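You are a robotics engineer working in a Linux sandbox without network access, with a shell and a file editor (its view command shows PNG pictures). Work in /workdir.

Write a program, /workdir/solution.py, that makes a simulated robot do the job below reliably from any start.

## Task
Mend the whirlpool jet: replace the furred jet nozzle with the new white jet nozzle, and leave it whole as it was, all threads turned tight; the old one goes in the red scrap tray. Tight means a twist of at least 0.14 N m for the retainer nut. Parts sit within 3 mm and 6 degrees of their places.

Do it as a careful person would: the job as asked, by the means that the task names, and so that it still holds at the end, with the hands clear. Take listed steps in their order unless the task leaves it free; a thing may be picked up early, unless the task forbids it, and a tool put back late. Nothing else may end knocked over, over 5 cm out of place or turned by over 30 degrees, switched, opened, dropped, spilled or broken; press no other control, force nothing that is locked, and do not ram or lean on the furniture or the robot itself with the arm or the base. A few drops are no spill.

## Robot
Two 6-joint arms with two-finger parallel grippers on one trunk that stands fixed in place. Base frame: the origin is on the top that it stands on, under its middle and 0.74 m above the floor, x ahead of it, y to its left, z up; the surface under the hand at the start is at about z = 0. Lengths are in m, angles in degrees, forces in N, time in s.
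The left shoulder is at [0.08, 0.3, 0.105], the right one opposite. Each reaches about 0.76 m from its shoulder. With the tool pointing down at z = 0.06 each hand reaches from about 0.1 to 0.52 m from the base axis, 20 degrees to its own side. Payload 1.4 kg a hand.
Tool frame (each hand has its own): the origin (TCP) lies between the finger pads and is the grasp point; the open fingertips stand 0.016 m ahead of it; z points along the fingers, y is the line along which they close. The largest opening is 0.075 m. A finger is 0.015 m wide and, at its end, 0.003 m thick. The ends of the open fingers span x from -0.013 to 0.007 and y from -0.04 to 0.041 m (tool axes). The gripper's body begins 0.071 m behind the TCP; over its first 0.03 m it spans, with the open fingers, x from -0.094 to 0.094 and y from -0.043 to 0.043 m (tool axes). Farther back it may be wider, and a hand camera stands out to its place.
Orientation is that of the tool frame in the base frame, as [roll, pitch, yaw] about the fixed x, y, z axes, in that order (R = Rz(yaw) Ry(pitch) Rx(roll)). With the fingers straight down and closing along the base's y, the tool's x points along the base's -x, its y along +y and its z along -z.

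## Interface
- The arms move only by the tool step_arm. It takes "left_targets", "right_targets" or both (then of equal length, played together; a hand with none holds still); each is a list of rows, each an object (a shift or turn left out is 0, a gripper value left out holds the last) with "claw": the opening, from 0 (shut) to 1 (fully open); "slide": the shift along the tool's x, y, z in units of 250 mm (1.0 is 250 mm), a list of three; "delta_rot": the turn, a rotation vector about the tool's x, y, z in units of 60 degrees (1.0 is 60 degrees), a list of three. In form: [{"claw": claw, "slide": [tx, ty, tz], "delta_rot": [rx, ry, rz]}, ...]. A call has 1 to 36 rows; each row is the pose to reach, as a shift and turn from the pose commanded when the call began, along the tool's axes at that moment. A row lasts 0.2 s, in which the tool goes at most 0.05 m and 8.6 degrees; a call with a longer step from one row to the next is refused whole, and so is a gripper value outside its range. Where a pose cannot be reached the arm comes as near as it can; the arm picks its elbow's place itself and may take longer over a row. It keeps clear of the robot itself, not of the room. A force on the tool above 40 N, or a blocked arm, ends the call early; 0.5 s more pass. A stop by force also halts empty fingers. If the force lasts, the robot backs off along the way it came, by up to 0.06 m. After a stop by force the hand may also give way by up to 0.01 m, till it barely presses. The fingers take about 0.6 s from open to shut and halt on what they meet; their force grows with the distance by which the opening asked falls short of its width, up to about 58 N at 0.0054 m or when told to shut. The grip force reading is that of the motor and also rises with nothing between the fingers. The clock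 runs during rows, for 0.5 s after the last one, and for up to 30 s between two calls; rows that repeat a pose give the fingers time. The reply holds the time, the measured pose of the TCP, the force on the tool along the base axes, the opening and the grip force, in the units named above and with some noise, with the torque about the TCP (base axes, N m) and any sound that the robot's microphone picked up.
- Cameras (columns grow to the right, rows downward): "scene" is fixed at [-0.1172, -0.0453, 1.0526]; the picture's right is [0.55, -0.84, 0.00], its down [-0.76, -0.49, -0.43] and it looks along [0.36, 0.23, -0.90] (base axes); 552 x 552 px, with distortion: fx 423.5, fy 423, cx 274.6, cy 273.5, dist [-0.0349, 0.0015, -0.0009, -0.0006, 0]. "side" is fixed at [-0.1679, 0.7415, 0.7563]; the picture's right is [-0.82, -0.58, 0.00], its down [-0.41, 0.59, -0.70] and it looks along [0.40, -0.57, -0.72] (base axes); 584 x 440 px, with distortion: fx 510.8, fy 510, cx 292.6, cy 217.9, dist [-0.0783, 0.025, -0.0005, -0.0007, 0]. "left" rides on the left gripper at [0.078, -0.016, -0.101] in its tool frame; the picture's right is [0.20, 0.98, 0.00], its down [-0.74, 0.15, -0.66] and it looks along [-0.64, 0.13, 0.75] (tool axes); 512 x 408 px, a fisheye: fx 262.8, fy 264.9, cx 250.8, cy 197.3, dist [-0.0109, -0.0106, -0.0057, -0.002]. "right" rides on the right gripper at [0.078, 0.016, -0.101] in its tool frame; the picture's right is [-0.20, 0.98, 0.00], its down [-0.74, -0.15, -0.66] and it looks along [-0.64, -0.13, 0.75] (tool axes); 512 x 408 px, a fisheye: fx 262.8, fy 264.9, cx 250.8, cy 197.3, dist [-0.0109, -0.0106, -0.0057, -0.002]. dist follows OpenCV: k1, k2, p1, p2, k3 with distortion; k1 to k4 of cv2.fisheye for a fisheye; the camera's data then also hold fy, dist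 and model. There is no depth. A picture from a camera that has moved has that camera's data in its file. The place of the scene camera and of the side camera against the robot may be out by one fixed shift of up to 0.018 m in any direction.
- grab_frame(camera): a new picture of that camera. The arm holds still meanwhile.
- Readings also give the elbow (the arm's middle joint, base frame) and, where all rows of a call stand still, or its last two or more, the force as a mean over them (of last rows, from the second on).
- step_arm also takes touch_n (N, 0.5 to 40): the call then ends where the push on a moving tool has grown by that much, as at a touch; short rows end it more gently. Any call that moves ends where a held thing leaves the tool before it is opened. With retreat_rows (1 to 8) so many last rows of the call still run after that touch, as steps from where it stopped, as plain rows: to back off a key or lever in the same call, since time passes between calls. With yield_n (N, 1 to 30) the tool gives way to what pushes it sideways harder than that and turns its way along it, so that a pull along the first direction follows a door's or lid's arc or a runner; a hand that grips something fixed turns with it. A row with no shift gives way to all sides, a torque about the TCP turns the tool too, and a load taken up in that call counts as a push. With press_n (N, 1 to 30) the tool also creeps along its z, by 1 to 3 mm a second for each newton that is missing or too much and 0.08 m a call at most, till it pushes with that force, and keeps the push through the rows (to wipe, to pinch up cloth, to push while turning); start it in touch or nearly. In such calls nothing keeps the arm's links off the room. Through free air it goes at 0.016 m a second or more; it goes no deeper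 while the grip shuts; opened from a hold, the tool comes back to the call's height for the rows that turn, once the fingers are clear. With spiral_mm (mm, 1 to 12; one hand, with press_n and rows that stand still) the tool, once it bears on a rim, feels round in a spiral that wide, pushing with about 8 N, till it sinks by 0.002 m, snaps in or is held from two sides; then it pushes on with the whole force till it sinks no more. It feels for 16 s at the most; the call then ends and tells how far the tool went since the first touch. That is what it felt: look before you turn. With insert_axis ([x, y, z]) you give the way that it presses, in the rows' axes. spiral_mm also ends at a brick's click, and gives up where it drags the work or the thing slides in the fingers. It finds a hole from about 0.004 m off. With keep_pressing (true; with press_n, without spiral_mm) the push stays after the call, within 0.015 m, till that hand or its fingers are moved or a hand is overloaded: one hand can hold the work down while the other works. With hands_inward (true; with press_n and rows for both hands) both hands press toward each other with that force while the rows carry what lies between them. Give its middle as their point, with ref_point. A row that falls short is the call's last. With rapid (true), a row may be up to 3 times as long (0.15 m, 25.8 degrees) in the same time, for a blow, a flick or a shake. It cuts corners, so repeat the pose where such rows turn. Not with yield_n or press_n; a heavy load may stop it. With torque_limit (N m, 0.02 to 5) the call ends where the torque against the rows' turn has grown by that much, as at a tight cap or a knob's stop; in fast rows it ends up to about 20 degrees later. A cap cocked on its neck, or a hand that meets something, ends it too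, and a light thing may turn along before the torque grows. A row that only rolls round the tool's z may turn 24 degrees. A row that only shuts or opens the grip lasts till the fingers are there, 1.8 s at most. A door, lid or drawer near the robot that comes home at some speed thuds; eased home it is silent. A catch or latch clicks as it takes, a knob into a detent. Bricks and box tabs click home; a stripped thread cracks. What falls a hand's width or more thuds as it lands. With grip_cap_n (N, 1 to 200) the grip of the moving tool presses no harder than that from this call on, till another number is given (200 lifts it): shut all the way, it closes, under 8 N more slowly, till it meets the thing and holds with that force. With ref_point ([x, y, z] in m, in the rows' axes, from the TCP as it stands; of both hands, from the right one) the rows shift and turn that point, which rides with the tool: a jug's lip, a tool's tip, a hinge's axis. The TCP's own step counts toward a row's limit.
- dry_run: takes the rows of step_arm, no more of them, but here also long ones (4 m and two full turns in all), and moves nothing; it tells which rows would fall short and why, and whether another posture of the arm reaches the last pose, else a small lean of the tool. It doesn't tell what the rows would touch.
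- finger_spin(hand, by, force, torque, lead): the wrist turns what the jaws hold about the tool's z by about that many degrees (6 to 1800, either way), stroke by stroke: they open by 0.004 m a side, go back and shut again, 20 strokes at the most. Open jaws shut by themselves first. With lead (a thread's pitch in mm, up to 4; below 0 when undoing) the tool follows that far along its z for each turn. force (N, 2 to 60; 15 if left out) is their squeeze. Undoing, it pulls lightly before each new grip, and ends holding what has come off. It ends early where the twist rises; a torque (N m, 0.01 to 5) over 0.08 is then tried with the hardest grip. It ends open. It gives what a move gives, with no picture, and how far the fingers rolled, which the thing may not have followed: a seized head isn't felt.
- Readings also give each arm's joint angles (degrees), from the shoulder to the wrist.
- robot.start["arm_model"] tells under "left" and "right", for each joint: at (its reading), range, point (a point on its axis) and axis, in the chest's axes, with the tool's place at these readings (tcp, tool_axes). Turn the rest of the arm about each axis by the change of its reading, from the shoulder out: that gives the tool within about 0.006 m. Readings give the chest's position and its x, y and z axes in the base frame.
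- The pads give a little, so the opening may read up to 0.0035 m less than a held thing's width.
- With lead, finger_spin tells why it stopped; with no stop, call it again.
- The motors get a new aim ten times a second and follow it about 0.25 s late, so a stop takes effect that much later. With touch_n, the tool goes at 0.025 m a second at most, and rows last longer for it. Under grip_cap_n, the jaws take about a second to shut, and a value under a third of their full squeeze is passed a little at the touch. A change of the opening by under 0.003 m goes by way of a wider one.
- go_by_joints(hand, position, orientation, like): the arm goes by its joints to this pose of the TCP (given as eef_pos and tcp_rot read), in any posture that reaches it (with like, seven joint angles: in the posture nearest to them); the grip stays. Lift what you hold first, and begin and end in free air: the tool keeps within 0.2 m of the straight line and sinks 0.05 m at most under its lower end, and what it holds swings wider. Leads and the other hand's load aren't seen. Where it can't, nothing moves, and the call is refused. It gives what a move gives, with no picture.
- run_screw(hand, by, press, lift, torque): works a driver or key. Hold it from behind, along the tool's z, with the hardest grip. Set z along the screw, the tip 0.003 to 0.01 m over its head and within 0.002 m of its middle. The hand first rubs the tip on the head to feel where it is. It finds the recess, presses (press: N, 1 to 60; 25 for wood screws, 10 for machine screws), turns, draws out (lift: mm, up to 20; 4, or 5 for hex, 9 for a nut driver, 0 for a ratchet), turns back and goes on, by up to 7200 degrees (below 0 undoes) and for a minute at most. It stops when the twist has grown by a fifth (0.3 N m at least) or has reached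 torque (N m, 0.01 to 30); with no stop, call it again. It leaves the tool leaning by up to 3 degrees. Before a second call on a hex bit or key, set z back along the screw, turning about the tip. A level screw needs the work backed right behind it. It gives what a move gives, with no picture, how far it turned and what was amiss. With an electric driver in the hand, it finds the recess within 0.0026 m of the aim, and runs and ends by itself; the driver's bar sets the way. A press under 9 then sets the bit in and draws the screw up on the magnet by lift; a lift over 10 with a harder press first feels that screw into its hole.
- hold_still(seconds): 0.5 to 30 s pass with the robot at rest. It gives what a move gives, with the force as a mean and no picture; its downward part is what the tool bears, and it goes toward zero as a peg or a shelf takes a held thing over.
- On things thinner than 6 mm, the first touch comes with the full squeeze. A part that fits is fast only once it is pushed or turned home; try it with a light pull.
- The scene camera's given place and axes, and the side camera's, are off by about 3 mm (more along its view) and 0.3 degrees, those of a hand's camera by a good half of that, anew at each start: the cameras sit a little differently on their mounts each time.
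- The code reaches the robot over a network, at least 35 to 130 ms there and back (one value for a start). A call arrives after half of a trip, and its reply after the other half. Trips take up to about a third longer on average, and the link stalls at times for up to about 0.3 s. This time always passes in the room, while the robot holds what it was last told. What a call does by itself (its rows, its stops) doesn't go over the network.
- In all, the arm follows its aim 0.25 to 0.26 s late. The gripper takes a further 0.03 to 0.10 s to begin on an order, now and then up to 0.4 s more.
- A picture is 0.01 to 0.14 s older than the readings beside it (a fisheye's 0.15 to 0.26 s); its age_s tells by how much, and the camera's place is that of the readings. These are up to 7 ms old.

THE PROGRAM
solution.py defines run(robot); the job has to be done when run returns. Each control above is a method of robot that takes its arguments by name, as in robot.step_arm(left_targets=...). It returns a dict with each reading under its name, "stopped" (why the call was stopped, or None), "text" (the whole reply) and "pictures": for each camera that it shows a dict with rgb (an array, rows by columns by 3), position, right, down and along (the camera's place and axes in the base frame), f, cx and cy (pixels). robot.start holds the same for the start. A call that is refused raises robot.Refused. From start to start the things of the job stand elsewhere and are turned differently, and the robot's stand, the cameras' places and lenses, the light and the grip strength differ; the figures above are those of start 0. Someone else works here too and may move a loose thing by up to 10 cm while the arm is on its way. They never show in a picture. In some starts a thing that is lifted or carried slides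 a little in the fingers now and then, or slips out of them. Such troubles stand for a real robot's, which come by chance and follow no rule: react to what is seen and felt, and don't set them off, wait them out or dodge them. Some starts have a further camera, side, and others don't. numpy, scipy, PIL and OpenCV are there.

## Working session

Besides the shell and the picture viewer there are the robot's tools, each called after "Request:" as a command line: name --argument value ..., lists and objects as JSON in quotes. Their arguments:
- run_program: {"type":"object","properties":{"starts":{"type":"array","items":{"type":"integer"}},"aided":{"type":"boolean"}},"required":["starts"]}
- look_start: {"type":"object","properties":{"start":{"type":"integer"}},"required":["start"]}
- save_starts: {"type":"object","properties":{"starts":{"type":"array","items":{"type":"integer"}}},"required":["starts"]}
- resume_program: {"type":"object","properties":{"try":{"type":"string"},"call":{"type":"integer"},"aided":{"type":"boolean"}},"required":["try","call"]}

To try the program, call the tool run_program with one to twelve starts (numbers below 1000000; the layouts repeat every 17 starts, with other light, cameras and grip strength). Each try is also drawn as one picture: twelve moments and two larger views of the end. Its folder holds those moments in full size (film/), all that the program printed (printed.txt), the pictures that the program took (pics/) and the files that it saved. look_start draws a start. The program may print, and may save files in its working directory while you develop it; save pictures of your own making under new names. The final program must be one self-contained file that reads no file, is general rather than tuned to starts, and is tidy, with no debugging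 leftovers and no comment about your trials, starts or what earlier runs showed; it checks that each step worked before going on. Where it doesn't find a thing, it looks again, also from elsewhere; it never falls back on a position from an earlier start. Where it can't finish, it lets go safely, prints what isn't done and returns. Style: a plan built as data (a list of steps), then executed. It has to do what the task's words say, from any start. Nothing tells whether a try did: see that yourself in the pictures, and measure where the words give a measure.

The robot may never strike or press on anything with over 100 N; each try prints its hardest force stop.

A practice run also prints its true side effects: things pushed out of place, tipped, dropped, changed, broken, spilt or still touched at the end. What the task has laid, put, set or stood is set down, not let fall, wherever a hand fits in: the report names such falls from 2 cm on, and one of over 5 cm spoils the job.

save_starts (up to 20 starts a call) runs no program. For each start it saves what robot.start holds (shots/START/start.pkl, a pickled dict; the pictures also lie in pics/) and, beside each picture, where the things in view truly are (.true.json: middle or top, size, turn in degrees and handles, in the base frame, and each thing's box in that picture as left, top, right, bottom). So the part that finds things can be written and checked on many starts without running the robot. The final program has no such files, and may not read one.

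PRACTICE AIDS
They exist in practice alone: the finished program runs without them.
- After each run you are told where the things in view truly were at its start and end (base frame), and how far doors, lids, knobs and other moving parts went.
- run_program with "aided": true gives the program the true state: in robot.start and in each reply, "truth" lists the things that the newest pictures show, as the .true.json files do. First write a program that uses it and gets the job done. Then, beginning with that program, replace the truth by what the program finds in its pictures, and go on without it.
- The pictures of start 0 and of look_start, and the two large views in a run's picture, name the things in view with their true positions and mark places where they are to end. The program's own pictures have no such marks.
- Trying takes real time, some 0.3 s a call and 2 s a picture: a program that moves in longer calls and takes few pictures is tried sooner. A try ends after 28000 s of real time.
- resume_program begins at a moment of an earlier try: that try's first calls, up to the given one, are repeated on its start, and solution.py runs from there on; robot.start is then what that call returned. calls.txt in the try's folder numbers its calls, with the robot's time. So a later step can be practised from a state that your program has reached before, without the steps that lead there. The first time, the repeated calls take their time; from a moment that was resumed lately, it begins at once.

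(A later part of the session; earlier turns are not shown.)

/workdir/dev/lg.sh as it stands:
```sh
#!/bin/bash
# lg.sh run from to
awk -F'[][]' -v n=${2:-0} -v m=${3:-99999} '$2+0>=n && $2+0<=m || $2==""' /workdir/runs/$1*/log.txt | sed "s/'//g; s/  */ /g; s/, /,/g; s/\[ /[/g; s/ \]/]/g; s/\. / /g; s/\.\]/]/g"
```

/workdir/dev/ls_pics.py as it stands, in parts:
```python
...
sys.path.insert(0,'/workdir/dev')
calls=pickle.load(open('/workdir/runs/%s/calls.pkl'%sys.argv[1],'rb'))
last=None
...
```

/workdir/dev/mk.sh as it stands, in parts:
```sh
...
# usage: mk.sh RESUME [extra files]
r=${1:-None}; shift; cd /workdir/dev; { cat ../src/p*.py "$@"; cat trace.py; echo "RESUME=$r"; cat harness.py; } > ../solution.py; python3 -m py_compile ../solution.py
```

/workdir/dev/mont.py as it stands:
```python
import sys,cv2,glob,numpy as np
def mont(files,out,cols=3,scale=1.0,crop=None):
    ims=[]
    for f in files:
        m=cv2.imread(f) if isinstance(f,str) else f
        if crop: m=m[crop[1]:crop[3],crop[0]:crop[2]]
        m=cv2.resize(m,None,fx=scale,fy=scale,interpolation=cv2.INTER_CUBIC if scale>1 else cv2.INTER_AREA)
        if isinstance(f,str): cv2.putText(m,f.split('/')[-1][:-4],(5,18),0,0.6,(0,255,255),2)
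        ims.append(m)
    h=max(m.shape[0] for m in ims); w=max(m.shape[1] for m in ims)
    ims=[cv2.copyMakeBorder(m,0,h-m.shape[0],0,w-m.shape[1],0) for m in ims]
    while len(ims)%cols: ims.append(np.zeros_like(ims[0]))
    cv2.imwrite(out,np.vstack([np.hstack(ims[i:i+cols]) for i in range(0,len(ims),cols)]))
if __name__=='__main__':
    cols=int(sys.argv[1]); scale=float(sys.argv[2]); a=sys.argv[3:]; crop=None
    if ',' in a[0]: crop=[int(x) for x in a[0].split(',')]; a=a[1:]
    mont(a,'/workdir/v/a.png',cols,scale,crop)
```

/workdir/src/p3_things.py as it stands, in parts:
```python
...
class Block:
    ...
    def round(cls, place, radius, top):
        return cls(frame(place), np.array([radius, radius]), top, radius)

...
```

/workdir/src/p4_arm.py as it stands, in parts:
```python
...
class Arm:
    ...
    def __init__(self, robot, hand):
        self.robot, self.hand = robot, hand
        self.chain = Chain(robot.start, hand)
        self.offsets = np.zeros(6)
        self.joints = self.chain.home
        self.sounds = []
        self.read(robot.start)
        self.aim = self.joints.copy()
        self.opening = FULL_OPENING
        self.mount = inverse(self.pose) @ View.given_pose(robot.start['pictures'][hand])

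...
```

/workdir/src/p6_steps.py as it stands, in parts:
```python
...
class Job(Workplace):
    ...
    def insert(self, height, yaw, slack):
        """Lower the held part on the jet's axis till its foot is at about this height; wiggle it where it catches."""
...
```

Request:
run_program --starts '[0,1,2,4,5,6,7,8,9,10,11,12]' --aided true

```text
start 0: the program ran to its end; ended at 596 s after 427 calls; force stops 1, the hardest at 40 N; side effects: none; picture: runs/013_start0/film.png
truly, at the start (base frame, m): white jet nozzle middle [0.115, 0.183, 0.018], turned -78.0 degrees; chrome trim ring middle [0.23, 0.287, 0.073], turned -90.0 degrees; furred jet nozzle middle [0.23, 0.287, 0.083], turned -90.0 degrees; jet scrap top [0.152, 0.442, 0.004], turned -107.0 degrees; jet leaflet middle [0.507, 0.281, 0.133], turned -98.0 degrees; drain cover middle [0.36, -0.333, 0.004], turned -90.0 degrees; drain leaflet middle [0.544, -0.243, 0.133], turned -90.0 degrees; green mosaic tile middle [0.388, -0.088, 0.006], turned -88.0 degrees; white mosaic tile middle [0.308, -0.088, 0.006], turned -87.0 degrees; green mosaic tile middle [0.228, -0.088, 0.006], turned -95.0 degrees; spacer block middle [0.145, -0.203, 0.007], turned 0.0 degrees; red scrap tray middle [0.152, 0.442, 0.013], turned -107.0 degrees; blue mosaic tile middle [0.388, -0.003, 0.006], turned -92.0 degrees; blue mosaic tile middle [0.308, -0.003, 0.006], turned -86.0 degrees; spacer block middle [0.145, -0.103, 0.007], turned 0.0 degrees; white mosaic tile middle [0.228, -0.003, 0.006], turned -93.0 degrees
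truly, at the end (base frame, m): white jet nozzle middle [0.23, 0.287, 0.083], turned -50.0 degrees; retainer nut middle [0.23, 0.287, 0.074], turned -52.0 degrees; chrome trim ring middle [0.152, 0.147, 0.017], turned -128.0 degrees; furred jet nozzle middle [0.154, 0.443, 0.022], turned -28.0 degrees; jet scrap top [0.152, 0.442, 0.004], turned -107.0 degrees; drain cover middle [0.36, -0.333, 0.004], turned -90.0 degrees; drain leaflet middle [0.544, -0.243, 0.133], turned -90.0 degrees; red scrap tray middle [0.152, 0.442, 0.013], turned -107.0 degrees; green mosaic tile middle [0.388, -0.088, 0.006], turned -88.0 degrees; white mosaic tile middle [0.308, -0.088, 0.006], turned -87.0 degrees; green mosaic tile middle [0.228, -0.088, 0.006], turned -95.0 degrees; spacer block middle [0.145, -0.203, 0.007], turned 0.0 degrees; blue mosaic tile middle [0.388, -0.003, 0.006], turned -92.0 degrees; blue mosaic tile middle [0.308, -0.003, 0.006], turned -86.0 degrees; spacer block middle [0.145, -0.103, 0.007], turned 0.0 degrees; white mosaic tile middle [0.228, -0.003, 0.006], turned -93.0 degrees

start 1: the program ran to its end; ended at 590 s after 408 calls; force stops 0; side effects: none; picture: runs/013_start1/film.png
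truly, at the start (base frame, m): white jet nozzle middle [0.346, 0.023, 0.018], turned 143.0 degrees; retainer nut middle [0.28, 0.137, 0.074], turned -90.0 degrees; chrome trim ring middle [0.28, 0.137, 0.073], turned -90.0 degrees; furred jet nozzle middle [0.28, 0.137, 0.083], turned -90.0 degrees; jet scrap top [0.137, 0.053, 0.004], turned -43.0 degrees; green mosaic tile middle [0.438, -0.238, 0.006], turned -88.0 degrees; white mosaic tile middle [0.358, -0.238, 0.006], turned -87.0 degrees; green mosaic tile middle [0.278, -0.238, 0.006], turned -95.0 degrees; blue mosaic tile middle [0.438, -0.153, 0.006], turned -92.0 degrees; blue mosaic tile middle [0.358, -0.153, 0.006], turned -86.0 degrees; drain leaflet middle [0.594, -0.393, 0.133], turned -90.0 degrees; white mosaic tile middle [0.278, -0.153, 0.006], turned -93.0 degrees; jet leaflet middle [0.537, 0.116, 0.133], turned -99.0 degrees; drain cover middle [0.41, -0.483, 0.004], turned -90.0 degrees; spacer block middle [0.195, -0.253, 0.007], turned 0.0 degrees; spacer block middle [0.195, -0.353, 0.007], turned 0.0 degrees
truly, at the end (base frame, m): white jet nozzle middle [0.28, 0.137, 0.083], turned 124.0 degrees; retainer nut middle [0.28, 0.137, 0.074], turned -25.0 degrees; chrome trim ring middle [0.341, 0.291, 0.017], turned -55.0 degrees; furred jet nozzle middle [0.135, 0.05, 0.022], turned -126.0 degrees; jet scrap top [0.137, 0.053, 0.004], turned -43.0 degrees; green mosaic tile middle [0.438, -0.238, 0.006], turned -88.0 degrees; white mosaic tile middle [0.358, -0.238, 0.006], turned -87.0 degrees; green mosaic tile middle [0.278, -0.238, 0.006], turned -95.0 degrees; blue mosaic tile middle [0.438, -0.153, 0.006], turned -92.0 degrees; blue mosaic tile middle [0.358, -0.153, 0.006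], turned -86.0 degrees; drain leaflet middle [0.594, -0.393, 0.133], turned -90.0 degrees; white mosaic tile middle [0.278, -0.153, 0.006], turned -93.0 degrees; drain cover middle [0.41, -0.483, 0.004], turned -90.0 degrees; spacer block middle [0.195, -0.253, 0.007], turned 0.0 degrees; spacer block middle [0.195, -0.353, 0.007], turned 0.0 degrees; jet leaflet middle [0.537, 0.116, 0.133], turned -99.0 degrees

start 2: the program ran to its end; ended at 536 s after 383 calls; force stops 0; side effects: none; picture: runs/013_start2/film.png
truly, at the start (base frame, m): white jet nozzle middle [0.138, 0.248, 0.018], turned 136.0 degrees; chrome trim ring middle [0.23, 0.287, 0.073], turned -90.0 degrees; furred jet nozzle middle [0.23, 0.287, 0.083], turned -90.0 degrees; jet scrap top [0.191, 0.117, 0.004], turned -157.0 degrees; jet leaflet middle [0.518, 0.253, 0.133], turned -92.0 degrees; drain cover middle [0.36, -0.333, 0.004], turned -90.0 degrees; drain leaflet middle [0.544, -0.243, 0.133], turned -90.0 degrees; green mosaic tile middle [0.388, -0.088, 0.006], turned -88.0 degrees; white mosaic tile middle [0.308, -0.088, 0.006], turned -87.0 degrees; red scrap tray middle [0.191, 0.117, 0.013], turned -157.0 degrees; green mosaic tile middle [0.228, -0.088, 0.006], turned -95.0 degrees; spacer block middle [0.145, -0.203, 0.007], turned 0.0 degrees; blue mosaic tile middle [0.388, -0.003, 0.006], turned -92.0 degrees; blue mosaic tile middle [0.308, -0.003, 0.006], turned -86.0 degrees; spacer block middle [0.145, -0.103, 0.007], turned 0.0 degrees; white mosaic tile middle [0.228, -0.003, 0.006], turned -93.0 degrees
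truly, at the end (base frame, m): white jet nozzle middle [0.23, 0.287, 0.083], turned 129.0 degrees; retainer nut middle [0.23, 0.287, 0.074], turned -33.0 degrees; chrome trim ring middle [0.245, 0.441, 0.017], turned -45.0 degrees; furred jet nozzle middle [0.195, 0.113, 0.022], turned -141.0 degrees; jet scrap top [0.191, 0.117, 0.004], turned -157.0 degrees; drain cover middle [0.36, -0.333, 0.004], turned -90.0 degrees; drain leaflet middle [0.544, -0.243, 0.133], turned -90.0 degrees; green mosaic tile middle [0.388, -0.088, 0.006], turned -88.0 degrees; white mosaic tile middle [0.308, -0.088, 0.006], turned -87.0 degrees; green mosaic tile middle [0.228, -0.088, 0.006], turned -95.0 degrees; spacer block middle [0.145, -0.203, 0.007], turned 0.0 degrees; blue mosaic tile middle [0.388, -0.003, 0.006], turned -92.0 degrees; blue mosaic tile middle [0.308, -0.003, 0.006], turned -86.0 degrees; spacer block middle [0.145, -0.103, 0.007], turned 0.0 degrees; white mosaic tile middle [0.228, -0.003, 0.006], turned -93.0 degrees; hair basket middle [0.15, -0.003, 0.023], turned -90.0 degrees

start 4: the program ran to its end; ended at 89 s after 64 calls; force stops 0; side effects: none; picture: runs/013_start4/film.png
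truly, at the start (base frame, m): white jet nozzle middle [0.386, 0.008, 0.018], turned 63.0 degrees; retainer nut middle [0.28, 0.137, 0.074], turned -90.0 degrees; chrome trim ring middle [0.28, 0.137, 0.073], turned -90.0 degrees; furred jet nozzle middle [0.28, 0.137, 0.083], turned -90.0 degrees; jet scrap top [0.251, 0.296, 0.004], turned -102.0 degrees; green mosaic tile middle [0.438, -0.238, 0.006], turned -88.0 degrees; white mosaic tile middle [0.358, -0.238, 0.006], turned -87.0 degrees; green mosaic tile middle [0.278, -0.238, 0.006], turned -95.0 degrees; red scrap tray middle [0.251, 0.296, 0.013], turned -102.0 degrees; blue mosaic tile middle [0.438, -0.153, 0.006], turned -92.0 degrees; blue mosaic tile middle [0.358, -0.153, 0.006], turned -86.0 degrees; drain leaflet middle [0.594, -0.393, 0.133], turned -90.0 degrees; white mosaic tile middle [0.278, -0.153, 0.006], turned -93.0 degrees; drain cover middle [0.41, -0.483, 0.004], turned -90.0 degrees; spacer block middle [0.195, -0.253, 0.007], turned 0.0 degrees; spacer block middle [0.195, -0.353, 0.007], turned 0.0 degrees
truly, at the end (base frame, m): white jet nozzle middle [0.386, 0.008, 0.018], turned 63.0 degrees; retainer nut middle [0.28, 0.137, 0.074], turned -90.0 degrees; chrome trim ring middle [0.151, 0.091, 0.017], turned -121.0 degrees; furred jet nozzle middle [0.28, 0.137, 0.083], turned -90.0 degrees; jet scrap top [0.251, 0.296, 0.004], turned -102.0 degrees; green mosaic tile middle [0.438, -0.238, 0.006], turned -88.0 degrees; white mosaic tile middle [0.358, -0.238, 0.006], turned -87.0 degrees; green mosaic tile middle [0.278, -0.238, 0.006], turned -95.0 degrees; blue mosaic tile middle [0.438, -0.153, 0.006], turned -92.0 degrees; blue mosaic tile middle [0.358, -0.153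, 0.006], turned -86.0 degrees; red scrap tray middle [0.251, 0.296, 0.013], turned -102.0 degrees; drain leaflet middle [0.594, -0.393, 0.133], turned -90.0 degrees; white mosaic tile middle [0.278, -0.153, 0.006], turned -93.0 degrees; drain cover middle [0.41, -0.483, 0.004], turned -90.0 degrees; spacer block middle [0.195, -0.253, 0.007], turned 0.0 degrees; spacer block middle [0.195, -0.353, 0.007], turned 0.0 degrees

start 5: the program ran to its end; ended at 309 s after 222 calls; force stops 0; side effects: none; picture: runs/013_start5/film.png
truly, at the start (base frame, m): white jet nozzle middle [0.15, 0.395, 0.018], turned 64.0 degrees; chrome trim ring middle [0.23, 0.287, 0.073], turned -90.0 degrees; furred jet nozzle middle [0.23, 0.287, 0.083], turned -90.0 degrees; jet scrap top [0.274, 0.433, 0.004], turned -97.0 degrees; jet leaflet middle [0.503, 0.272, 0.133], turned -94.0 degrees; drain cover middle [0.36, -0.333, 0.004], turned -90.0 degrees; drain leaflet middle [0.544, -0.243, 0.133], turned -90.0 degrees; red scrap tray middle [0.274, 0.433, 0.013], turned -97.0 degrees; green mosaic tile middle [0.388, -0.088, 0.006], turned -88.0 degrees; white mosaic tile middle [0.308, -0.088, 0.006], turned -87.0 degrees; green mosaic tile middle [0.228, -0.088, 0.006], turned -95.0 degrees; spacer block middle [0.145, -0.203, 0.007], turned 0.0 degrees; blue mosaic tile middle [0.388, -0.003, 0.006], turned -92.0 degrees; blue mosaic tile middle [0.308, -0.003, 0.006], turned -86.0 degrees; spacer block middle [0.145, -0.103, 0.007], turned 0.0 degrees; white mosaic tile middle [0.228, -0.003, 0.006], turned -93.0 degrees
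truly, at the end (base frame, m): seat ring middle [0.23, 0.287, 0.061], turned -90.0 degrees; white jet nozzle middle [0.15, 0.395, 0.018], turned 64.0 degrees; retainer nut middle [0.138, 0.149, 0.011], turned 170.0 degrees; chrome trim ring middle [0.257, 0.135, 0.017], turned -126.0 degrees; furred jet nozzle middle [0.275, 0.435, 0.022], turned -52.0 degrees; jet scrap top [0.274, 0.433, 0.004], turned -97.0 degrees; drain cover middle [0.36, -0.333, 0.004], turned -90.0 degrees; drain leaflet middle [0.544, -0.246, 0.133], turned -91.0 degrees; red scrap tray middle [0.274, 0.433, 0.013], turned -97.0 degrees; green mosaic tile middle [0.388, -0.088, 0.006], turned -88.0 degrees; white mosaic tile middle [0.308, -0.088, 0.006], turned -87.0 degrees; green mosaic tile middle [0.228, -0.088, 0.006], turned -95.0 degrees; spacer block middle [0.145, -0.203, 0.007], turned 0.0 degrees; blue mosaic tile middle [0.388, -0.003, 0.006], turned -92.0 degrees; blue mosaic tile middle [0.308, -0.003, 0.006], turned -86.0 degrees; spacer block middle [0.145, -0.103, 0.007], turned 0.0 degrees

start 6: the program ran to its end; ended at 570 s after 390 calls; force stops 0; side effects: none; picture: runs/013_start6/film.png
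truly, at the start (base frame, m): white jet nozzle middle [0.287, 0.216, 0.018], turned 140.0 degrees; retainer nut middle [0.28, 0.337, 0.074], turned -90.0 degrees; chrome trim ring middle [0.28, 0.337, 0.073], turned -90.0 degrees; furred jet nozzle middle [0.28, 0.337, 0.083], turned -90.0 degrees; jet scrap top [0.212, 0.489, 0.004], turned -95.0 degrees; drain cover middle [0.41, -0.283, 0.004], turned -90.0 degrees; jet leaflet middle [0.524, 0.312, 0.133], turned -93.0 degrees; drain leaflet middle [0.594, -0.193, 0.133], turned -90.0 degrees; spacer block middle [0.195, -0.153, 0.007], turned 0.0 degrees; blue mosaic tile middle [0.358, 0.047, 0.006], turned -86.0 degrees; blue mosaic tile middle [0.438, 0.047, 0.006], turned -92.0 degrees; white mosaic tile middle [0.358, -0.038, 0.006], turned -87.0 degrees; green mosaic tile middle [0.438, -0.038, 0.006], turned -88.0 degrees; red scrap tray middle [0.212, 0.489, 0.013], turned -95.0 degrees; white mosaic tile middle [0.278, 0.047, 0.006], turned -93.0 degrees; green mosaic tile middle [0.278, -0.038, 0.006], turned -95.0 degrees
truly, at the end (base frame, m): white jet nozzle middle [0.28, 0.337, 0.083], turned 172.0 degrees; retainer nut middle [0.28, 0.337, 0.074], turned -34.0 degrees; chrome trim ring middle [0.125, 0.153, 0.017], turned -147.0 degrees; furred jet nozzle middle [0.213, 0.487, 0.022], turned -47.0 degrees; jet scrap top [0.212, 0.489, 0.004], turned -95.0 degrees; drain cover middle [0.41, -0.283, 0.004], turned -90.0 degrees; red scrap tray middle [0.212, 0.489, 0.013], turned -95.0 degrees; drain leaflet middle [0.594, -0.193, 0.133], turned -90.0 degrees; spacer block middle [0.195, -0.153, 0.007], turned 0.0 degrees; white mosaic tile middle [0.358, -0.038, 0.006], turned -87.0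 degrees; green mosaic tile middle [0.438, -0.038, 0.006], turned -88.0 degrees; green mosaic tile middle [0.278, -0.038, 0.006], turned -95.0 degrees; spacer block middle [0.195, -0.053, 0.007], turned 0.0 degrees; blue mosaic tile middle [0.358, 0.047, 0.006], turned -86.0 degrees; blue mosaic tile middle [0.438, 0.047, 0.006], turned -92.0 degrees; white mosaic tile middle [0.278, 0.047, 0.006], turned -93.0 degrees

start 7: the program ran to its end; ended at 267 s after 169 calls; force stops 0; side effects: none; picture: runs/013_start7/film.png
truly, at the start (base frame, m): white jet nozzle middle [0.349, 0.127, 0.018], turned 0.0 degrees; retainer nut middle [0.28, 0.137, 0.074], turned -90.0 degrees; chrome trim ring middle [0.28, 0.137, 0.073], turned -90.0 degrees; furred jet nozzle middle [0.28, 0.137, 0.083], turned -90.0 degrees; jet scrap top [0.26, 0.284, 0.004], turned -94.0 degrees; red scrap tray middle [0.26, 0.284, 0.013], turned -94.0 degrees; white mosaic tile middle [0.358, -0.238, 0.006], turned -87.0 degrees; green mosaic tile middle [0.438, -0.238, 0.006], turned -88.0 degrees; green mosaic tile middle [0.278, -0.238, 0.006], turned -95.0 degrees; blue mosaic tile middle [0.358, -0.153, 0.006], turned -86.0 degrees; blue mosaic tile middle [0.438, -0.153, 0.006], turned -92.0 degrees; drain leaflet middle [0.594, -0.393, 0.133], turned -90.0 degrees; white mosaic tile middle [0.278, -0.153, 0.006], turned -93.0 degrees; drain cover middle [0.41, -0.483, 0.004], turned -90.0 degrees; spacer block middle [0.195, -0.253, 0.007], turned 0.0 degrees; spacer block middle [0.195, -0.353, 0.007], turned 0.0 degrees
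truly, at the end (base frame, m): seat ring middle [0.28, 0.137, 0.061], turned -90.0 degrees; white jet nozzle middle [0.349, 0.127, 0.018], turned 0.0 degrees; retainer nut middle [0.041, 0.126, 0.011], turned -131.0 degrees; chrome trim ring middle [0.149, 0.089, 0.017], turned -122.0 degrees; furred jet nozzle middle [0.262, 0.286, 0.022], turned -55.0 degrees; jet scrap top [0.26, 0.284, 0.004], turned -94.0 degrees; white mosaic tile middle [0.358, -0.238, 0.006], turned -87.0 degrees; green mosaic tile middle [0.438, -0.238, 0.006], turned -88.0 degrees; jet leaflet middle [0.506, 0.12, 0.133], turned -81.0 degrees; green mosaic tile middle [0.278, -0.238, 0.006], turned -95.0 degrees; blue mosaic tile middle [0.358, -0.153, 0.006], turned -86.0 degrees; blue mosaic tile middle [0.438, -0.153, 0.006], turned -92.0 degrees; drain leaflet middle [0.594, -0.393, 0.133], turned -90.0 degrees; red scrap tray middle [0.26, 0.284, 0.013], turned -94.0 degrees; white mosaic tile middle [0.278, -0.153, 0.006], turned -93.0 degrees; drain cover middle [0.41, -0.483, 0.004], turned -90.0 degrees

start 8: the program ran to its end; ended at 566 s after 368 calls; force stops 0; side effects: none; picture: runs/013_start8/film.png
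truly, at the start (base frame, m): white jet nozzle middle [0.252, 0.084, 0.018], turned -63.0 degrees; retainer nut middle [0.23, 0.287, 0.074], turned -90.0 degrees; chrome trim ring middle [0.23, 0.287, 0.073], turned -90.0 degrees; furred jet nozzle middle [0.23, 0.287, 0.083], turned -90.0 degrees; jet scrap top [0.225, 0.439, 0.004], turned -74.0 degrees; jet leaflet middle [0.5, 0.282, 0.133], turned -80.0 degrees; drain cover middle [0.36, -0.333, 0.004], turned -90.0 degrees; drain leaflet middle [0.544, -0.243, 0.133], turned -90.0 degrees; green mosaic tile middle [0.388, -0.088, 0.006], turned -88.0 degrees; white mosaic tile middle [0.308, -0.088, 0.006], turned -87.0 degrees; red scrap tray middle [0.225, 0.439, 0.013], turned -74.0 degrees; green mosaic tile middle [0.228, -0.088, 0.006], turned -95.0 degrees; spacer block middle [0.145, -0.203, 0.007], turned 0.0 degrees; blue mosaic tile middle [0.388, -0.003, 0.006], turned -92.0 degrees; blue mosaic tile middle [0.308, -0.003, 0.006], turned -86.0 degrees; spacer block middle [0.145, -0.103, 0.007], turned 0.0 degrees
truly, at the end (base frame, m): white jet nozzle middle [0.23, 0.287, 0.083], turned 10.0 degrees; retainer nut middle [0.23, 0.287, 0.074], turned -35.0 degrees; chrome trim ring middle [0.243, 0.132, 0.017], turned -125.0 degrees; furred jet nozzle middle [0.225, 0.442, 0.022], turned -49.0 degrees; jet scrap top [0.225, 0.439, 0.004], turned -74.0 degrees; drain cover middle [0.36, -0.333, 0.004], turned -90.0 degrees; drain leaflet middle [0.544, -0.243, 0.133], turned -90.0 degrees; red scrap tray middle [0.225, 0.439, 0.013], turned -74.0 degrees; green mosaic tile middle [0.388, -0.088, 0.006], turned -88.0 degrees; white mosaic tile middle [0.308, -0.088, 0.006], turned -87.0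 degrees; green mosaic tile middle [0.228, -0.088, 0.006], turned -95.0 degrees; spacer block middle [0.145, -0.203, 0.007], turned 0.0 degrees; blue mosaic tile middle [0.388, -0.003, 0.006], turned -92.0 degrees; blue mosaic tile middle [0.308, -0.003, 0.006], turned -86.0 degrees; spacer block middle [0.145, -0.103, 0.007], turned 0.0 degrees; white mosaic tile middle [0.228, -0.003, 0.006], turned -93.0 degrees

start 9: the program ran to its end; ended at 521 s after 329 calls; force stops 0; side effects: none; picture: runs/013_start9/film.png
truly, at the start (base frame, m): white jet nozzle middle [0.141, 0.162, 0.018], turned -163.0 degrees; chrome trim ring middle [0.23, 0.187, 0.073], turned -90.0 degrees; furred jet nozzle middle [0.23, 0.187, 0.083], turned -90.0 degrees; jet scrap top [0.192, 0.364, 0.004], turned -86.0 degrees; drain leaflet middle [0.544, -0.343, 0.133], turned -90.0 degrees; green mosaic tile middle [0.388, -0.188, 0.006], turned -88.0 degrees; jet leaflet middle [0.505, 0.18, 0.133], turned -84.0 degrees; white mosaic tile middle [0.308, -0.188, 0.006], turned -87.0 degrees; drain cover middle [0.36, -0.433, 0.004], turned -90.0 degrees; blue mosaic tile middle [0.388, -0.103, 0.006], turned -92.0 degrees; green mosaic tile middle [0.228, -0.188, 0.006], turned -95.0 degrees; blue mosaic tile middle [0.308, -0.103, 0.006], turned -86.0 degrees; red scrap tray middle [0.192, 0.364, 0.013], turned -86.0 degrees; spacer block middle [0.145, -0.303, 0.007], turned 0.0 degrees; white mosaic tile middle [0.228, -0.103, 0.006], turned -93.0 degrees; spacer block middle [0.145, -0.203, 0.007], turned 0.0 degrees
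truly, at the end (base frame, m): white jet nozzle middle [0.23, 0.187, 0.083], turned -47.0 degrees; retainer nut middle [0.23, 0.187, 0.074], turned 95.0 degrees; chrome trim ring middle [0.23, 0.187, 0.073], turned -80.0 degrees; furred jet nozzle middle [0.192, 0.365, 0.022], turned -23.0 degrees; jet scrap top [0.192, 0.364, 0.004], turned -86.0 degrees; drain leaflet middle [0.544, -0.343, 0.133], turned -90.0 degrees; green mosaic tile middle [0.388, -0.188, 0.006], turned -88.0 degrees; white mosaic tile middle [0.308, -0.188, 0.006], turned -87.0 degrees; drain cover middle [0.36, -0.433, 0.004], turned -90.0 degrees; blue mosaic tile middle [0.388, -0.103, 0.006], turned -92.0 degrees; green mosaic tile middle [0.228, -0.188, 0.006], turned -95.0 degrees; red scrap tray middle [0.192, 0.364, 0.013], turned -86.0 degrees; blue mosaic tile middle [0.308, -0.103, 0.006], turned -86.0 degrees; jet leaflet middle [0.505, 0.18, 0.133], turned -84.0 degrees; spacer block middle [0.145, -0.303, 0.007], turned 0.0 degrees; white mosaic tile middle [0.228, -0.103, 0.006], turned -93.0 degrees

start 10: the program ran to its end; ended at 534 s after 337 calls; force stops 0; side effects: none; picture: runs/013_start10/film.png
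truly, at the start (base frame, m): white jet nozzle middle [0.193, 0.018, 0.018], turned -137.0 degrees; retainer nut middle [0.28, 0.137, 0.074], turned -90.0 degrees; chrome trim ring middle [0.28, 0.137, 0.073], turned -90.0 degrees; furred jet nozzle middle [0.28, 0.137, 0.083], turned -90.0 degrees; jet scrap top [0.241, 0.311, 0.004], turned -95.0 degrees; white mosaic tile middle [0.358, -0.238, 0.006], turned -87.0 degrees; green mosaic tile middle [0.438, -0.238, 0.006], turned -88.0 degrees; green mosaic tile middle [0.278, -0.238, 0.006], turned -95.0 degrees; red scrap tray middle [0.241, 0.311, 0.013], turned -95.0 degrees; blue mosaic tile middle [0.358, -0.153, 0.006], turned -86.0 degrees; blue mosaic tile middle [0.438, -0.153, 0.006], turned -92.0 degrees; drain leaflet middle [0.594, -0.393, 0.133], turned -90.0 degrees; white mosaic tile middle [0.278, -0.153, 0.006], turned -93.0 degrees; jet leaflet middle [0.557, 0.129, 0.133], turned -99.0 degrees; drain cover middle [0.41, -0.483, 0.004], turned -90.0 degrees; spacer block middle [0.195, -0.253, 0.007], turned 0.0 degrees
truly, at the end (base frame, m): white jet nozzle middle [0.28, 0.137, 0.083], turned -110.0 degrees; retainer nut middle [0.28, 0.137, 0.074], turned -37.0 degrees; chrome trim ring middle [0.28, 0.137, 0.073], turned -90.0 degrees; furred jet nozzle middle [0.242, 0.315, 0.022], turned -45.0 degrees; jet scrap top [0.241, 0.311, 0.004], turned -95.0 degrees; white mosaic tile middle [0.358, -0.238, 0.006], turned -87.0 degrees; green mosaic tile middle [0.438, -0.238, 0.006], turned -88.0 degrees; green mosaic tile middle [0.278, -0.238, 0.006], turned -95.0 degrees; blue mosaic tile middle [0.358, -0.153, 0.006], turned -86.0 degrees; blue mosaic tile middle [0.438, -0.153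, 0.006], turned -92.0 degrees; drain leaflet middle [0.594, -0.393, 0.133], turned -90.0 degrees; white mosaic tile middle [0.278, -0.153, 0.006], turned -93.0 degrees; drain cover middle [0.41, -0.483, 0.004], turned -90.0 degrees; red scrap tray middle [0.241, 0.311, 0.013], turned -95.0 degrees; spacer block middle [0.195, -0.253, 0.007], turned 0.0 degrees; spacer block middle [0.195, -0.353, 0.007], turned 0.0 degrees

start 11: the program ran to its end; ended at 537 s after 353 calls; force stops 0; side effects: none; picture: runs/013_start11/film.png
truly, at the start (base frame, m): white jet nozzle middle [0.165, 0.381, 0.018], turned -139.0 degrees; retainer nut middle [0.28, 0.337, 0.074], turned -90.0 degrees; chrome trim ring middle [0.28, 0.337, 0.073], turned -90.0 degrees; furred jet nozzle middle [0.28, 0.337, 0.083], turned -90.0 degrees; jet scrap top [0.2, 0.5, 0.004], turned -79.0 degrees; drain cover middle [0.41, -0.283, 0.004], turned -90.0 degrees; jet leaflet middle [0.582, 0.311, 0.133], turned -86.0 degrees; drain leaflet middle [0.594, -0.193, 0.133], turned -90.0 degrees; spacer block middle [0.195, -0.153, 0.007], turned 0.0 degrees; blue mosaic tile middle [0.358, 0.047, 0.006], turned -86.0 degrees; blue mosaic tile middle [0.438, 0.047, 0.006], turned -92.0 degrees; green mosaic tile middle [0.438, -0.038, 0.006], turned -88.0 degrees; white mosaic tile middle [0.358, -0.038, 0.006], turned -87.0 degrees; white mosaic tile middle [0.278, 0.047, 0.006], turned -93.0 degrees; red scrap tray middle [0.2, 0.5, 0.013], turned -79.0 degrees; green mosaic tile middle [0.278, -0.038, 0.006], turned -95.0 degrees
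truly, at the end (base frame, m): white jet nozzle middle [0.28, 0.337, 0.083], turned 135.0 degrees; retainer nut middle [0.28, 0.337, 0.074], turned -32.0 degrees; chrome trim ring middle [0.279, 0.185, 0.017], turned -129.0 degrees; furred jet nozzle middle [0.202, 0.499, 0.022], turned -45.0 degrees; jet scrap top [0.2, 0.5, 0.004], turned -79.0 degrees; drain cover middle [0.41, -0.283, 0.004], turned -90.0 degrees; red scrap tray middle [0.2, 0.5, 0.013], turned -79.0 degrees; drain leaflet middle [0.594, -0.193, 0.133], turned -90.0 degrees; spacer block middle [0.195, -0.153, 0.007], turned 0.0 degrees; green mosaic tile middle [0.438, -0.038, 0.006], turned -88.0 degrees; white mosaic tile middle [0.358, -0.038, 0.006], turned -87.0 degrees; green mosaic tile middle [0.278, -0.038, 0.006], turned -95.0 degrees; spacer block middle [0.195, -0.053, 0.007], turned 0.0 degrees; blue mosaic tile middle [0.438, 0.047, 0.006], turned -92.0 degrees; blue mosaic tile middle [0.358, 0.047, 0.006], turned -86.0 degrees; white mosaic tile middle [0.278, 0.047, 0.006], turned -93.0 degrees

start 12: the program ran to its end; ended at 568 s after 419 calls; force stops 1, the hardest at 40 N; side effects: jet leaflet is still touched; picture: runs/013_start12/film.png
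truly, at the start (base frame, m): white jet nozzle middle [0.194, -0.006, 0.018], turned 42.0 degrees; retainer nut middle [0.23, 0.187, 0.074], turned -90.0 degrees; chrome trim ring middle [0.23, 0.187, 0.073], turned -90.0 degrees; furred jet nozzle middle [0.23, 0.187, 0.083], turned -90.0 degrees; jet scrap top [0.24, 0.34, 0.004], turned -101.0 degrees; red scrap tray middle [0.24, 0.34, 0.013], turned -101.0 degrees; drain leaflet middle [0.544, -0.343, 0.133], turned -90.0 degrees; green mosaic tile middle [0.388, -0.188, 0.006], turned -88.0 degrees; white mosaic tile middle [0.308, -0.188, 0.006], turned -87.0 degrees; drain cover middle [0.36, -0.433, 0.004], turned -90.0 degrees; jet leaflet middle [0.492, 0.183, 0.133], turned -83.0 degrees; blue mosaic tile middle [0.388, -0.103, 0.006], turned -92.0 degrees; green mosaic tile middle [0.228, -0.188, 0.006], turned -95.0 degrees; blue mosaic tile middle [0.308, -0.103, 0.006], turned -86.0 degrees; spacer block middle [0.145, -0.303, 0.007], turned 0.0 degrees; white mosaic tile middle [0.228, -0.103, 0.006], turned -93.0 degrees
truly, at the end (base frame, m): white jet nozzle middle [0.23, 0.187, 0.083], turned 74.0 degrees; retainer nut middle [0.23, 0.187, 0.074], turned -48.0 degrees; chrome trim ring middle [0.101, 0.118, 0.017], turned -107.0 degrees; furred jet nozzle middle [0.242, 0.343, 0.022], turned -32.0 degrees; jet scrap top [0.24, 0.34, 0.004], turned -101.0 degrees; drain leaflet middle [0.544, -0.343, 0.133], turned -90.0 degrees; green mosaic tile middle [0.388, -0.188, 0.006], turned -88.0 degrees; white mosaic tile middle [0.308, -0.188, 0.006], turned -87.0 degrees; jet leaflet middle [0.624, 0.184, 0.15], turned -90.0 degrees; drain cover middle [0.36, -0.433, 0.004], turned -90.0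 degrees; blue mosaic tile middle [0.388, -0.103, 0.006], turned -92.0 degrees; green mosaic tile middle [0.228, -0.188, 0.006], turned -95.0 degrees; blue mosaic tile middle [0.308, -0.103, 0.006], turned -86.0 degrees; spacer block middle [0.145, -0.303, 0.007], turned 0.0 degrees; white mosaic tile middle [0.228, -0.103, 0.006], turned -93.0 degrees; spacer block middle [0.145, -0.203, 0.007], turned 0.0 degrees
```

```bash
cd /workdir; cat > dev/tr.sh <<'E'
#!/bin/bash
for d in /workdir/runs/$1_*; do echo "## $(basename $d)"; grep -E '^\[[0-9]+\] [a-z]|Error' $d/log.txt | cut -c1-${2:-130}; done
E
chmod +x dev/tr.sh; dev/tr.sh 013; grep -h -o "heard: [a-z ,]*" runs/013*/log.txt | sort | uniq -c
```

```text
## 013_start0
[51] the trim ring does not show where it was put
[121] take the furred nozzle out: stopped in row 4 (left hand): the arm was blocked; the commanded pose is now the measured one
[197] screw the retainer nut on tight: stopped in row 8 (left hand): the arm was blocked (forearm on something outside); the comma
[330] snap the trim ring on: the arm cannot reach there
[370] snap the trim ring on: stopped in row 5 (left hand): the force on the tool passed its limit at 40 N (the readings are from a
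[425] snap the trim ring on: the trim ring was not found
[427] not done: snap the trim ring on; stand clear
## 013_start1
[43] the trim ring does not show where it was put
[113] put the retainer nut aside: the arm cannot reach there
[122] put the retainer nut aside: the arm cannot reach there
[259] screw the retainer nut on tight: the retainer nut does not go into its place
[355] snap the trim ring on: the trim ring is not where it was
[387] snap the trim ring on: stopped in row 4 (left hand): the arm was blocked (forearm on something outside); the commanded pose 
[406] snap the trim ring on: the trim ring is not where it was
[408] not done: snap the trim ring on; stand clear
## 013_start10
## 013_start11
[41] the trim ring does not show where it was put
[289] snap the trim ring on: the arm cannot reach there
[320] snap the trim ring on: the trim ring was not found
[351] snap the trim ring on: the trim ring was not found
[353] not done: snap the trim ring on; stand clear
## 013_start12
[41] the trim ring does not show where it was put
[119] put the retainer nut aside: the arm cannot reach there
[299] screw the retainer nut on tight: the retainer nut does not go into its place
[406] snap the trim ring on: stopped in row 5 (left hand): the force on the tool passed its limit at 40 N (the readings are from a
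[414] snap the trim ring on: the arm cannot reach there
[417] snap the trim ring on: the arm cannot reach there
[419] not done: snap the trim ring on; stand clear
## 013_start2
[53] the trim ring does not show where it was put
[331] snap the trim ring on: the trim ring was not found
[356] snap the trim ring on: the trim ring was not found
[381] snap the trim ring on: the trim ring was not found
[383] not done: snap the trim ring on; stand clear
## 013_start4
[52] unscrew the retainer nut: the jet does not show clearly
[57] unscrew the retainer nut: the jet does not show clearly
[62] unscrew the retainer nut: the jet does not show clearly
[64] not done: unscrew the retainer nut; put the retainer nut aside; take the furred nozzle out; put the furred nozzle in the scra
## 013_start5
[46] the trim ring does not show where it was put
[171] seat the white nozzle: the white nozzle was not found
[196] seat the white nozzle: the white nozzle was not found
[220] seat the white nozzle: the white nozzle was not found
[222] not done: seat the white nozzle; screw the retainer nut on tight; snap the trim ring on; stand clear
## 013_start6
[41] the trim ring does not show where it was put
[213] screw the retainer nut on tight: the retainer nut does not go into its place
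[324] snap the trim ring on: the arm cannot reach there
[356] snap the trim ring on: the trim ring was not found
[388] snap the trim ring on: the trim ring was not found
[390] not done: snap the trim ring on; stand clear
## 013_start7
[145] seat the white nozzle: the white nozzle is not where it was
[156] seat the white nozzle: the white nozzle is not where it was
[167] seat the white nozzle: the white nozzle is not where it was
[169] not done: seat the white nozzle; screw the retainer nut on tight; snap the trim ring on; stand clear
## 013_start8
[46] the trim ring does not show where it was put
[166] seat the white nozzle: the white nozzle is not where it was
[313] snap the trim ring on: the arm cannot reach there
[341] snap the trim ring on: the trim ring was not found
[366] snap the trim ring on: the trim ring was not found
[368] not done: snap the trim ring on; stand clear
## 013_start9
     12 heard: pop
      2 heard: snap
```

```bash
cd /workdir; cat > dev/multi.py <<'E'
import pickle,sys,numpy as np,cv2,glob
sys.path.insert(0,'/workdir/dev')
from mont import mont
# multi.py cols scale crop|- run:idx ...   (idx: last picture at or before the call)
cols=int(sys.argv[1]); S=float(sys.argv[2]); crop=None if sys.argv[3]=='-' else [int(x) for x in sys.argv[3].split(',')]
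ims=[]; cache={}
for a in sys.argv[4:]:
    r,i=a.split(':'); i=int(i); r=r.replace('_','_start')
    if r not in cache: cache={r:pickle.load(open('/workdir/runs/%s/calls.pkl'%r,'rb'))}
    c=cache[r]
    while not c[i][2].get('pictures'): i-=1
    m=list(c[i][2]['pictures'].values())[0]['rgb'][...,::-1]
    if crop: m=m[crop[1]:crop[3],crop[0]:crop[2]]
    m=cv2.resize(m,None,fx=S,fy=S,interpolation=cv2.INTER_CUBIC if S>1 else cv2.INTER_AREA); cv2.putText(m,a.split(':')[0]+':%d'%i,(5,18),0,0.55,(0,255,255),2); ims.append(m)
mont(ims,'/workdir/v/a.png',cols,1.0)
E
python3 dev/multi.py 4 0.62 - 013_0:51 013_1:43 013_11:41 013_2:53 013_4:52 013_5:46 013_7:145 013_8:166
```

```text
(no output)
```

View /workdir/v/a.png

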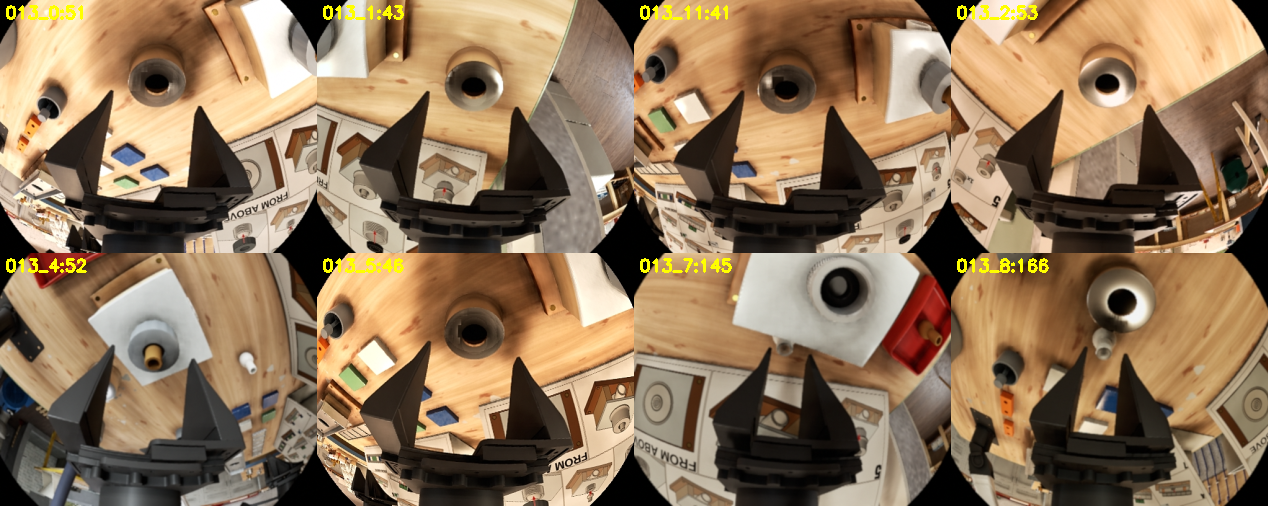

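```bash
cd /workdir; L(){ echo "#### $1"; dev/lg.sh $1/ $2 $3 2>/dev/null | sed 's/ lag \[[^]]*\]//; s/; the commanded.*//' | cut -c1-${4:-150}; }; sed -i 's#runs/$1\*/log.txt#runs/${1%/}/log.txt#' dev/lg.sh; L 013_start0 117 121; L 013_start0 194 197; L 013_start1 109 113;  L 013_start4 51 52; L 013_start1 246 259 | grep -v look
```

```text
#### 013_start0
[117] mv t198 n3 <[306.6 438.8 20.6] z[0.3 -0.3] y-150> F [-1.9 -1.1 -0.6] Tz -0.01 w 68.0 
[118] mv t199 n4 <[308.6 439.4 56] z[0.1 -0.5] y-150> F [-0.4 -1.2 -4.3] Tz 0.04 w 68.0 [the left forearm leant on something,up to 6 N]
[119] look W[115 183 18]/-78/0 N[305 441 11]/-97/0 R[211 132 17]/-129/0 F[230 287 83]/-90/0 T[152 442 13]/-107/0
[119] fit_part (retainer nut) -> (<[305.9 440 0.1] z[0 -0.2] y0>,0.793)
[119] ===== take the furred nozzle out
[121] mv t200 n4 <[309.8 439 88] z[0.7 -0.2] y-150> F [-0.7 -0.4 2.3] Tz 0.01 w 38.7 [the left forearm leant on something,up to 11 N,stops so far: 1,s
[121] take the furred nozzle out: stopped in row 4 (left hand): the arm was blocked
#### 013_start0
[196] mv t272 n2 <[233.7 284.5 133.9] z[3.7 -0.5] y175> F [-3.7 -0.8 -3.7] Tz 0.05 w 67.6 [stops so far: 1]
[197] mv t274 n8 <[305.4 440.4 133.3] z[-0.1 0.2] y-151> F [-0.4 -0.6 -0.2] Tz 0.00 w 67.6 [the left forearm leant on something,up to 12 N,stops so fa
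[197] screw the retainer nut on tight: stopped in row 8 (left hand): the arm was blocked (forearm on something outside)
#### 013_start1
[109] mv t201 n23 <[42.2 132 172.8] z[-0.5 -3] y85> F [1.6 -3.7 2.3] Tz 0.08 w 48.0 
[110] mv t203 n7 <[43 138.1 44.9] z[-0 0.7] y84> F [-1.2 -0.1 2.2] Tz 0.11 w 48.0 
[111] look W[346 23 18]/143/0 N[42 140 32]/170/1 R[341 291 17]/-55/0 F[280 137 83]/-90/0 T[137 53 13]/-43/0
[111] fit_part (retainer nut) -> (<[43.1 136.8 24] z[0 -0.3] y-96>,0.763)
[111] in_hand <[-1.5 0.2 20.9] z[0.3 -0] y-180>
[112] mv t205 n4 <[41.7 135.2 27.4] z[-0.1 0.2] y84> F [-1.6 -0.6 3.2] Tz -0.08 w 48.0 
[113] mv t206 n4 <[41.7 135.3 26.4] z[-0.1 0.1] y84> F [0.3 0.3 3.3] Tz -0.05 w 48.0 ["left hand out of reach,approached as far as the arm can: row 2 
[113] put the retainer nut aside: the arm cannot reach there
#### 013_start4
[51] mv t75 n2 <[282.4 135.2 110] z[0.2 -0.2] y48> F [-0.1 -2.5 2.9] Tz 0.06 w 67.9 
[52] look W[386 8 18]/63/0 N[280 137 74]/-90/0 R[151 91 17]/-121/0 F[280 137 83]/-90/0 T[251 296 13]/-102/0
[52] find_plate () -> (<[283.2 136.4 57.9] z[-1.7 1.1] y-0>,0.66)
[52] unscrew the retainer nut: the jet does not show clearly
#### 013_start1
[246] fit_part (retainer nut) -> (<[284.1 134.7 87.1] z[-0.6 0.3] y59>,0.723)
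[246] in_hand <[-0.2 0.3 21] z[0.1 0.3] y180>
[246] jet <[282.8 134.8 55.4] z[-0.1 0.2] y-0> held <[1.4 -0.2 31.7] z[-0.5 0.1] y59>
[247] mv t342 n1 <[282.1 134 106.2] z[-0.4 0.2] y-122> F [-4.3 1.8 -1.5] Tz 0.07 w 48.1 
[248] mv t343 n1 <[283.3 136 106.3] z[-0.4 0.2] y-122> F [1.3 -3.2 -1.5] Tz 0.00 w 48.1 
[249] mv t344 n1 <[282.7 135 107.2] z[-0.2 0] y-122> F [2.5 -0.8 -2.4] Tz 0.00 w 48.1 
[250] fit_part (retainer nut) -> (<[282.5 135.3 86.2] z[-0.1 0] y58>,0.727)
[250] in_hand <[-0.2 0.3 21] z[0.1 0.2] y180>
[250] jet <[282.8 134.6 55.8] z[-0.3 0.1] y-0> held <[-0.1 0.7 30.4] z[0.2 -0.1] y59>
[251] mv t345 n4 <[285.2 133.7 103] z[0.3 -0.3] y-122> F [2.7 -0.5 1.5] Tz 0.00 w 48.1 
[252] mv t347 n4 <[284.7 133.9 98.2] z[0.5 -0.2] y-122> F [2 -0.2 2.3] Tz -0.02 w 48.1 
[253] mv t348 n4 <[284.8 133.8 96.9] z[0.5 -0.3] y-122> F [2.8 -0.8 8.2] Tz 0.00 w 48.1 
[253] lower () -> 0.00613
[254] mv t352 n16 <[285.6 135.1 97.3] z[0.7 -0.7] y-122> F [4.5 -3.7 3.6] Tz 0.10 w 48.1 
[255] mv t354 n4 <[284.6 133.7 96.9] z[0.7 -0.5] y-122> F [1.2 0.4 7.9] Tz -0.09 w 48.1 
[255] lower () -> 0.00605
[256] mv t358 n16 <[286.3 135 97.4] z[0.7 -1] y-122> F [4.4 -3 4.2] Tz 0.07 w 48.1 
[257] mv t359 n4 <[285.2 133.8 96.7] z[0.7 -0.9] y-122> F [4.4 -0.1 9.7] Tz -0.10 w 48.1 
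[257] lower () -> 0.00586
[258] mv t363 n16 <[287.3 135.9 97.3] z[0.6 -1] y-122> F [3.5 -5.4 3.6] Tz 0.09 w 48.1 
[259] mv t364 n4 <[286.3 134.4 96.8] z[0.6 -0.8] y-122> F [4 1.8 8] Tz -0.12 w 48.1 
[259] lower () -> 0.00595
[259] screw the retainer nut on tight: the retainer nut does not go into its place
```

```bash
cd /workdir; cat > dev/tru.py <<'E'
import pickle,sys
c=pickle.load(open('/workdir/runs/%s/calls.pkl'%sys.argv[1].replace('_','_start'),'rb')); last=None; out=[]
for i in range(int(sys.argv[3]),min(len(c),int(sys.argv[4])+1)):
    for t in c[i][2].get('truth',[]):
        if sys.argv[2] in t['name'] and 'centre' in t:
            s='%d,%d,%d/%d/%d'%(*[round(1000*x) for x in t['centre']],t['yaw'],t['tilt'])
            if s!=last: out.append('[%d]%s'%(i,s))
            last=s
print(' '.join(out))
E
python3 dev/tru.py 013_1 nut 250 345; echo; python3 dev/tru.py 013_9 nut 195 300; echo;  python3 dev/tru.py 013_9 nut 45 95; grep -h -A1 "lower ()" runs/013_start{9,10,2,8,11}/log.txt | grep lower | tr '\n' ' ' | sed 's/lower () ->//g; s/  */ /g'
```

```text
[250]280,137,97/-25/0 [251]282,136,93/-25/1 [252]282,136,88/-25/1 [253]282,136,87/-25/1 [254]282,136,87/-25/2 [256]282,135,87/-25/2 [258]283,136,87/-26/2 [259]283,136,87/-25/2 [261]285,135,122/-25/2 [262]280,140,126/-25/1 [263]280,140,125/-25/1 [264]280,136,126/-25/1 [265]279,135,125/-25/0 [266]279,135,125/-26/0 [267]279,136,125/-26/0 [268]280,135,99/-25/0 [270]280,135,93/-25/0 [271]280,135,89/-25/0 [272]280,136,84/-25/1 [273]280,137,80/-25/0 [275]280,137,79/-124/0 [276]280,137,79/147/0 [277]280,137,79/146/0 [283]280,137,78/53/0 [284]280,137,78/-43/0 [285]280,137,78/-44/0 [290]280,137,77/-143/0 [291]280,137,77/127/0 [293]280,137,77/126/0 [298]280,137,76/27/0 [299]280,137,76/-62/0 [300]280,137,76/-63/0 [306]280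,137,75/-156/0 [307]280,137,75/108/0 [314]280,137,75/107/0 [315]280,137,74/7/0 [316]280,137,74/-26/0 [321]280,137,74/-25/0

[195]17,133,11/-139/0 [204]17,132,11/-139/0 [205]16,131,41/-139/0 [207]12,128,154/-138/7 [208]10,114,150/-139/4 [209]87,136,152/-55/4 [210]148,148,155/23/4 [211]232,189,159/96/2 [212]226,188,165/96/4 [213]227,186,125/95/3 [214]228,186,125/95/3 [215]231,187,125/95/1 [216]232,186,126/95/1 [217]231,187,123/95/2 [218]231,187,122/95/2 [219]231,187,97/96/1 [221]231,186,98/96/0 [222]231,186,97/96/0 [223]231,187,97/96/1 [224]230,187,91/96/1 [225]230,186,86/95/0 [226]230,187,81/95/1 [227]230,187,80/95/0 [228]230,187,79/-4/0 [229]230,187,79/-93/0 [230]230,187,79/-94/0 [236]230,187,78/166/0 [237]230,187,78/76/0 [244]230,187,77/-18/0 [245]230,187,77/-114/0 [247]230,187,77/-115/0 [253]230,187,76/145/0 [254]230,187,76/57/0 [261]230,187,75/-38/0 [262]230,187,75/-133/0 [263]230,187,75/-134/0 [270]230,187,74/127/0 [271]230,187,74/96/0 [272]230,187,74/95/0

[45]230,187,74/-90/0 [48]230,187,75/9/0 [49]230,187,75/98/0 [51]230,187,75/97/0 [56]230,187,76/-163/0 [57]230,187,76/-74/0 [58]230,187,76/-73/0 [59]230,187,76/-74/0 [64]230,187,77/26/0 [65]230,187,77/115/0 [72]230,187,78/-151/0 [73]230,187,78/-55/0 [81]230,187,79/39/0 [82]230,187,79/135/0 [85]230,187,79/134/0 [90]230,187,80/-126/0 [91]231,187,82/-36/1 [92]230,187,87/-35/1 [93]230,189,124/-35/1
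[36] 0.00365 [102] 0.00303 [127] -0.00143 [182] -0.00136 [227] 0.000119 [312] 0.0258 [319] -0.00275 [36] 0.00134 [109] -0.0021 [136] -0.00246 [178] -0.00192 [228] 0.00567 [230] 0.00534 [232] 0.00564 [235] -0.000747 [331] -0.00284 [49] 0.0006 [123] 0.00103 [147] 0.00306 [202] -0.00334 [251] 0.00549 [254] -0.000437 [42] 0.00101 [115] -0.00166 [139] -0.00113 [192] -0.00118 [239] 0.0143 [243] 7.49e-07 [37] 0.000434 [100] 0.000475 [123] 0.000536 [165] -0.00171 [206] 0.000181 
```

```bash
cd /workdir; ls runs/013_start0/film | tr '\n' ' '; python3 - <<'E'
import cv2,glob,sys
sys.path.insert(0,'dev'); from mont import mont
fs=sorted(glob.glob('runs/013_start0/film/*.png'))
ims=[cv2.imread(f) for f in [fs[4],fs[5]]]+[cv2.imread('shots/0/pics/000_scene.png')]
print([i.shape for i in ims])
ims=[cv2.resize(i,None,fx=420/i.shape[0],fy=420/i.shape[0],interpolation=cv2.INTER_AREA) for i in ims]
cv2.imwrite('v/a.png',cv2.hconcat(ims))
E
```

```text
00_0s.png 01_30s.png 02_65s.png 03_92s.png 04_136s.png 05_201s.png 06_278s.png 07_394s.png 08_478s.png 09_520s.png 10_571s.png 11_596s.png [(400, 640, 3), (400, 640, 3), (552, 552, 3)]
```

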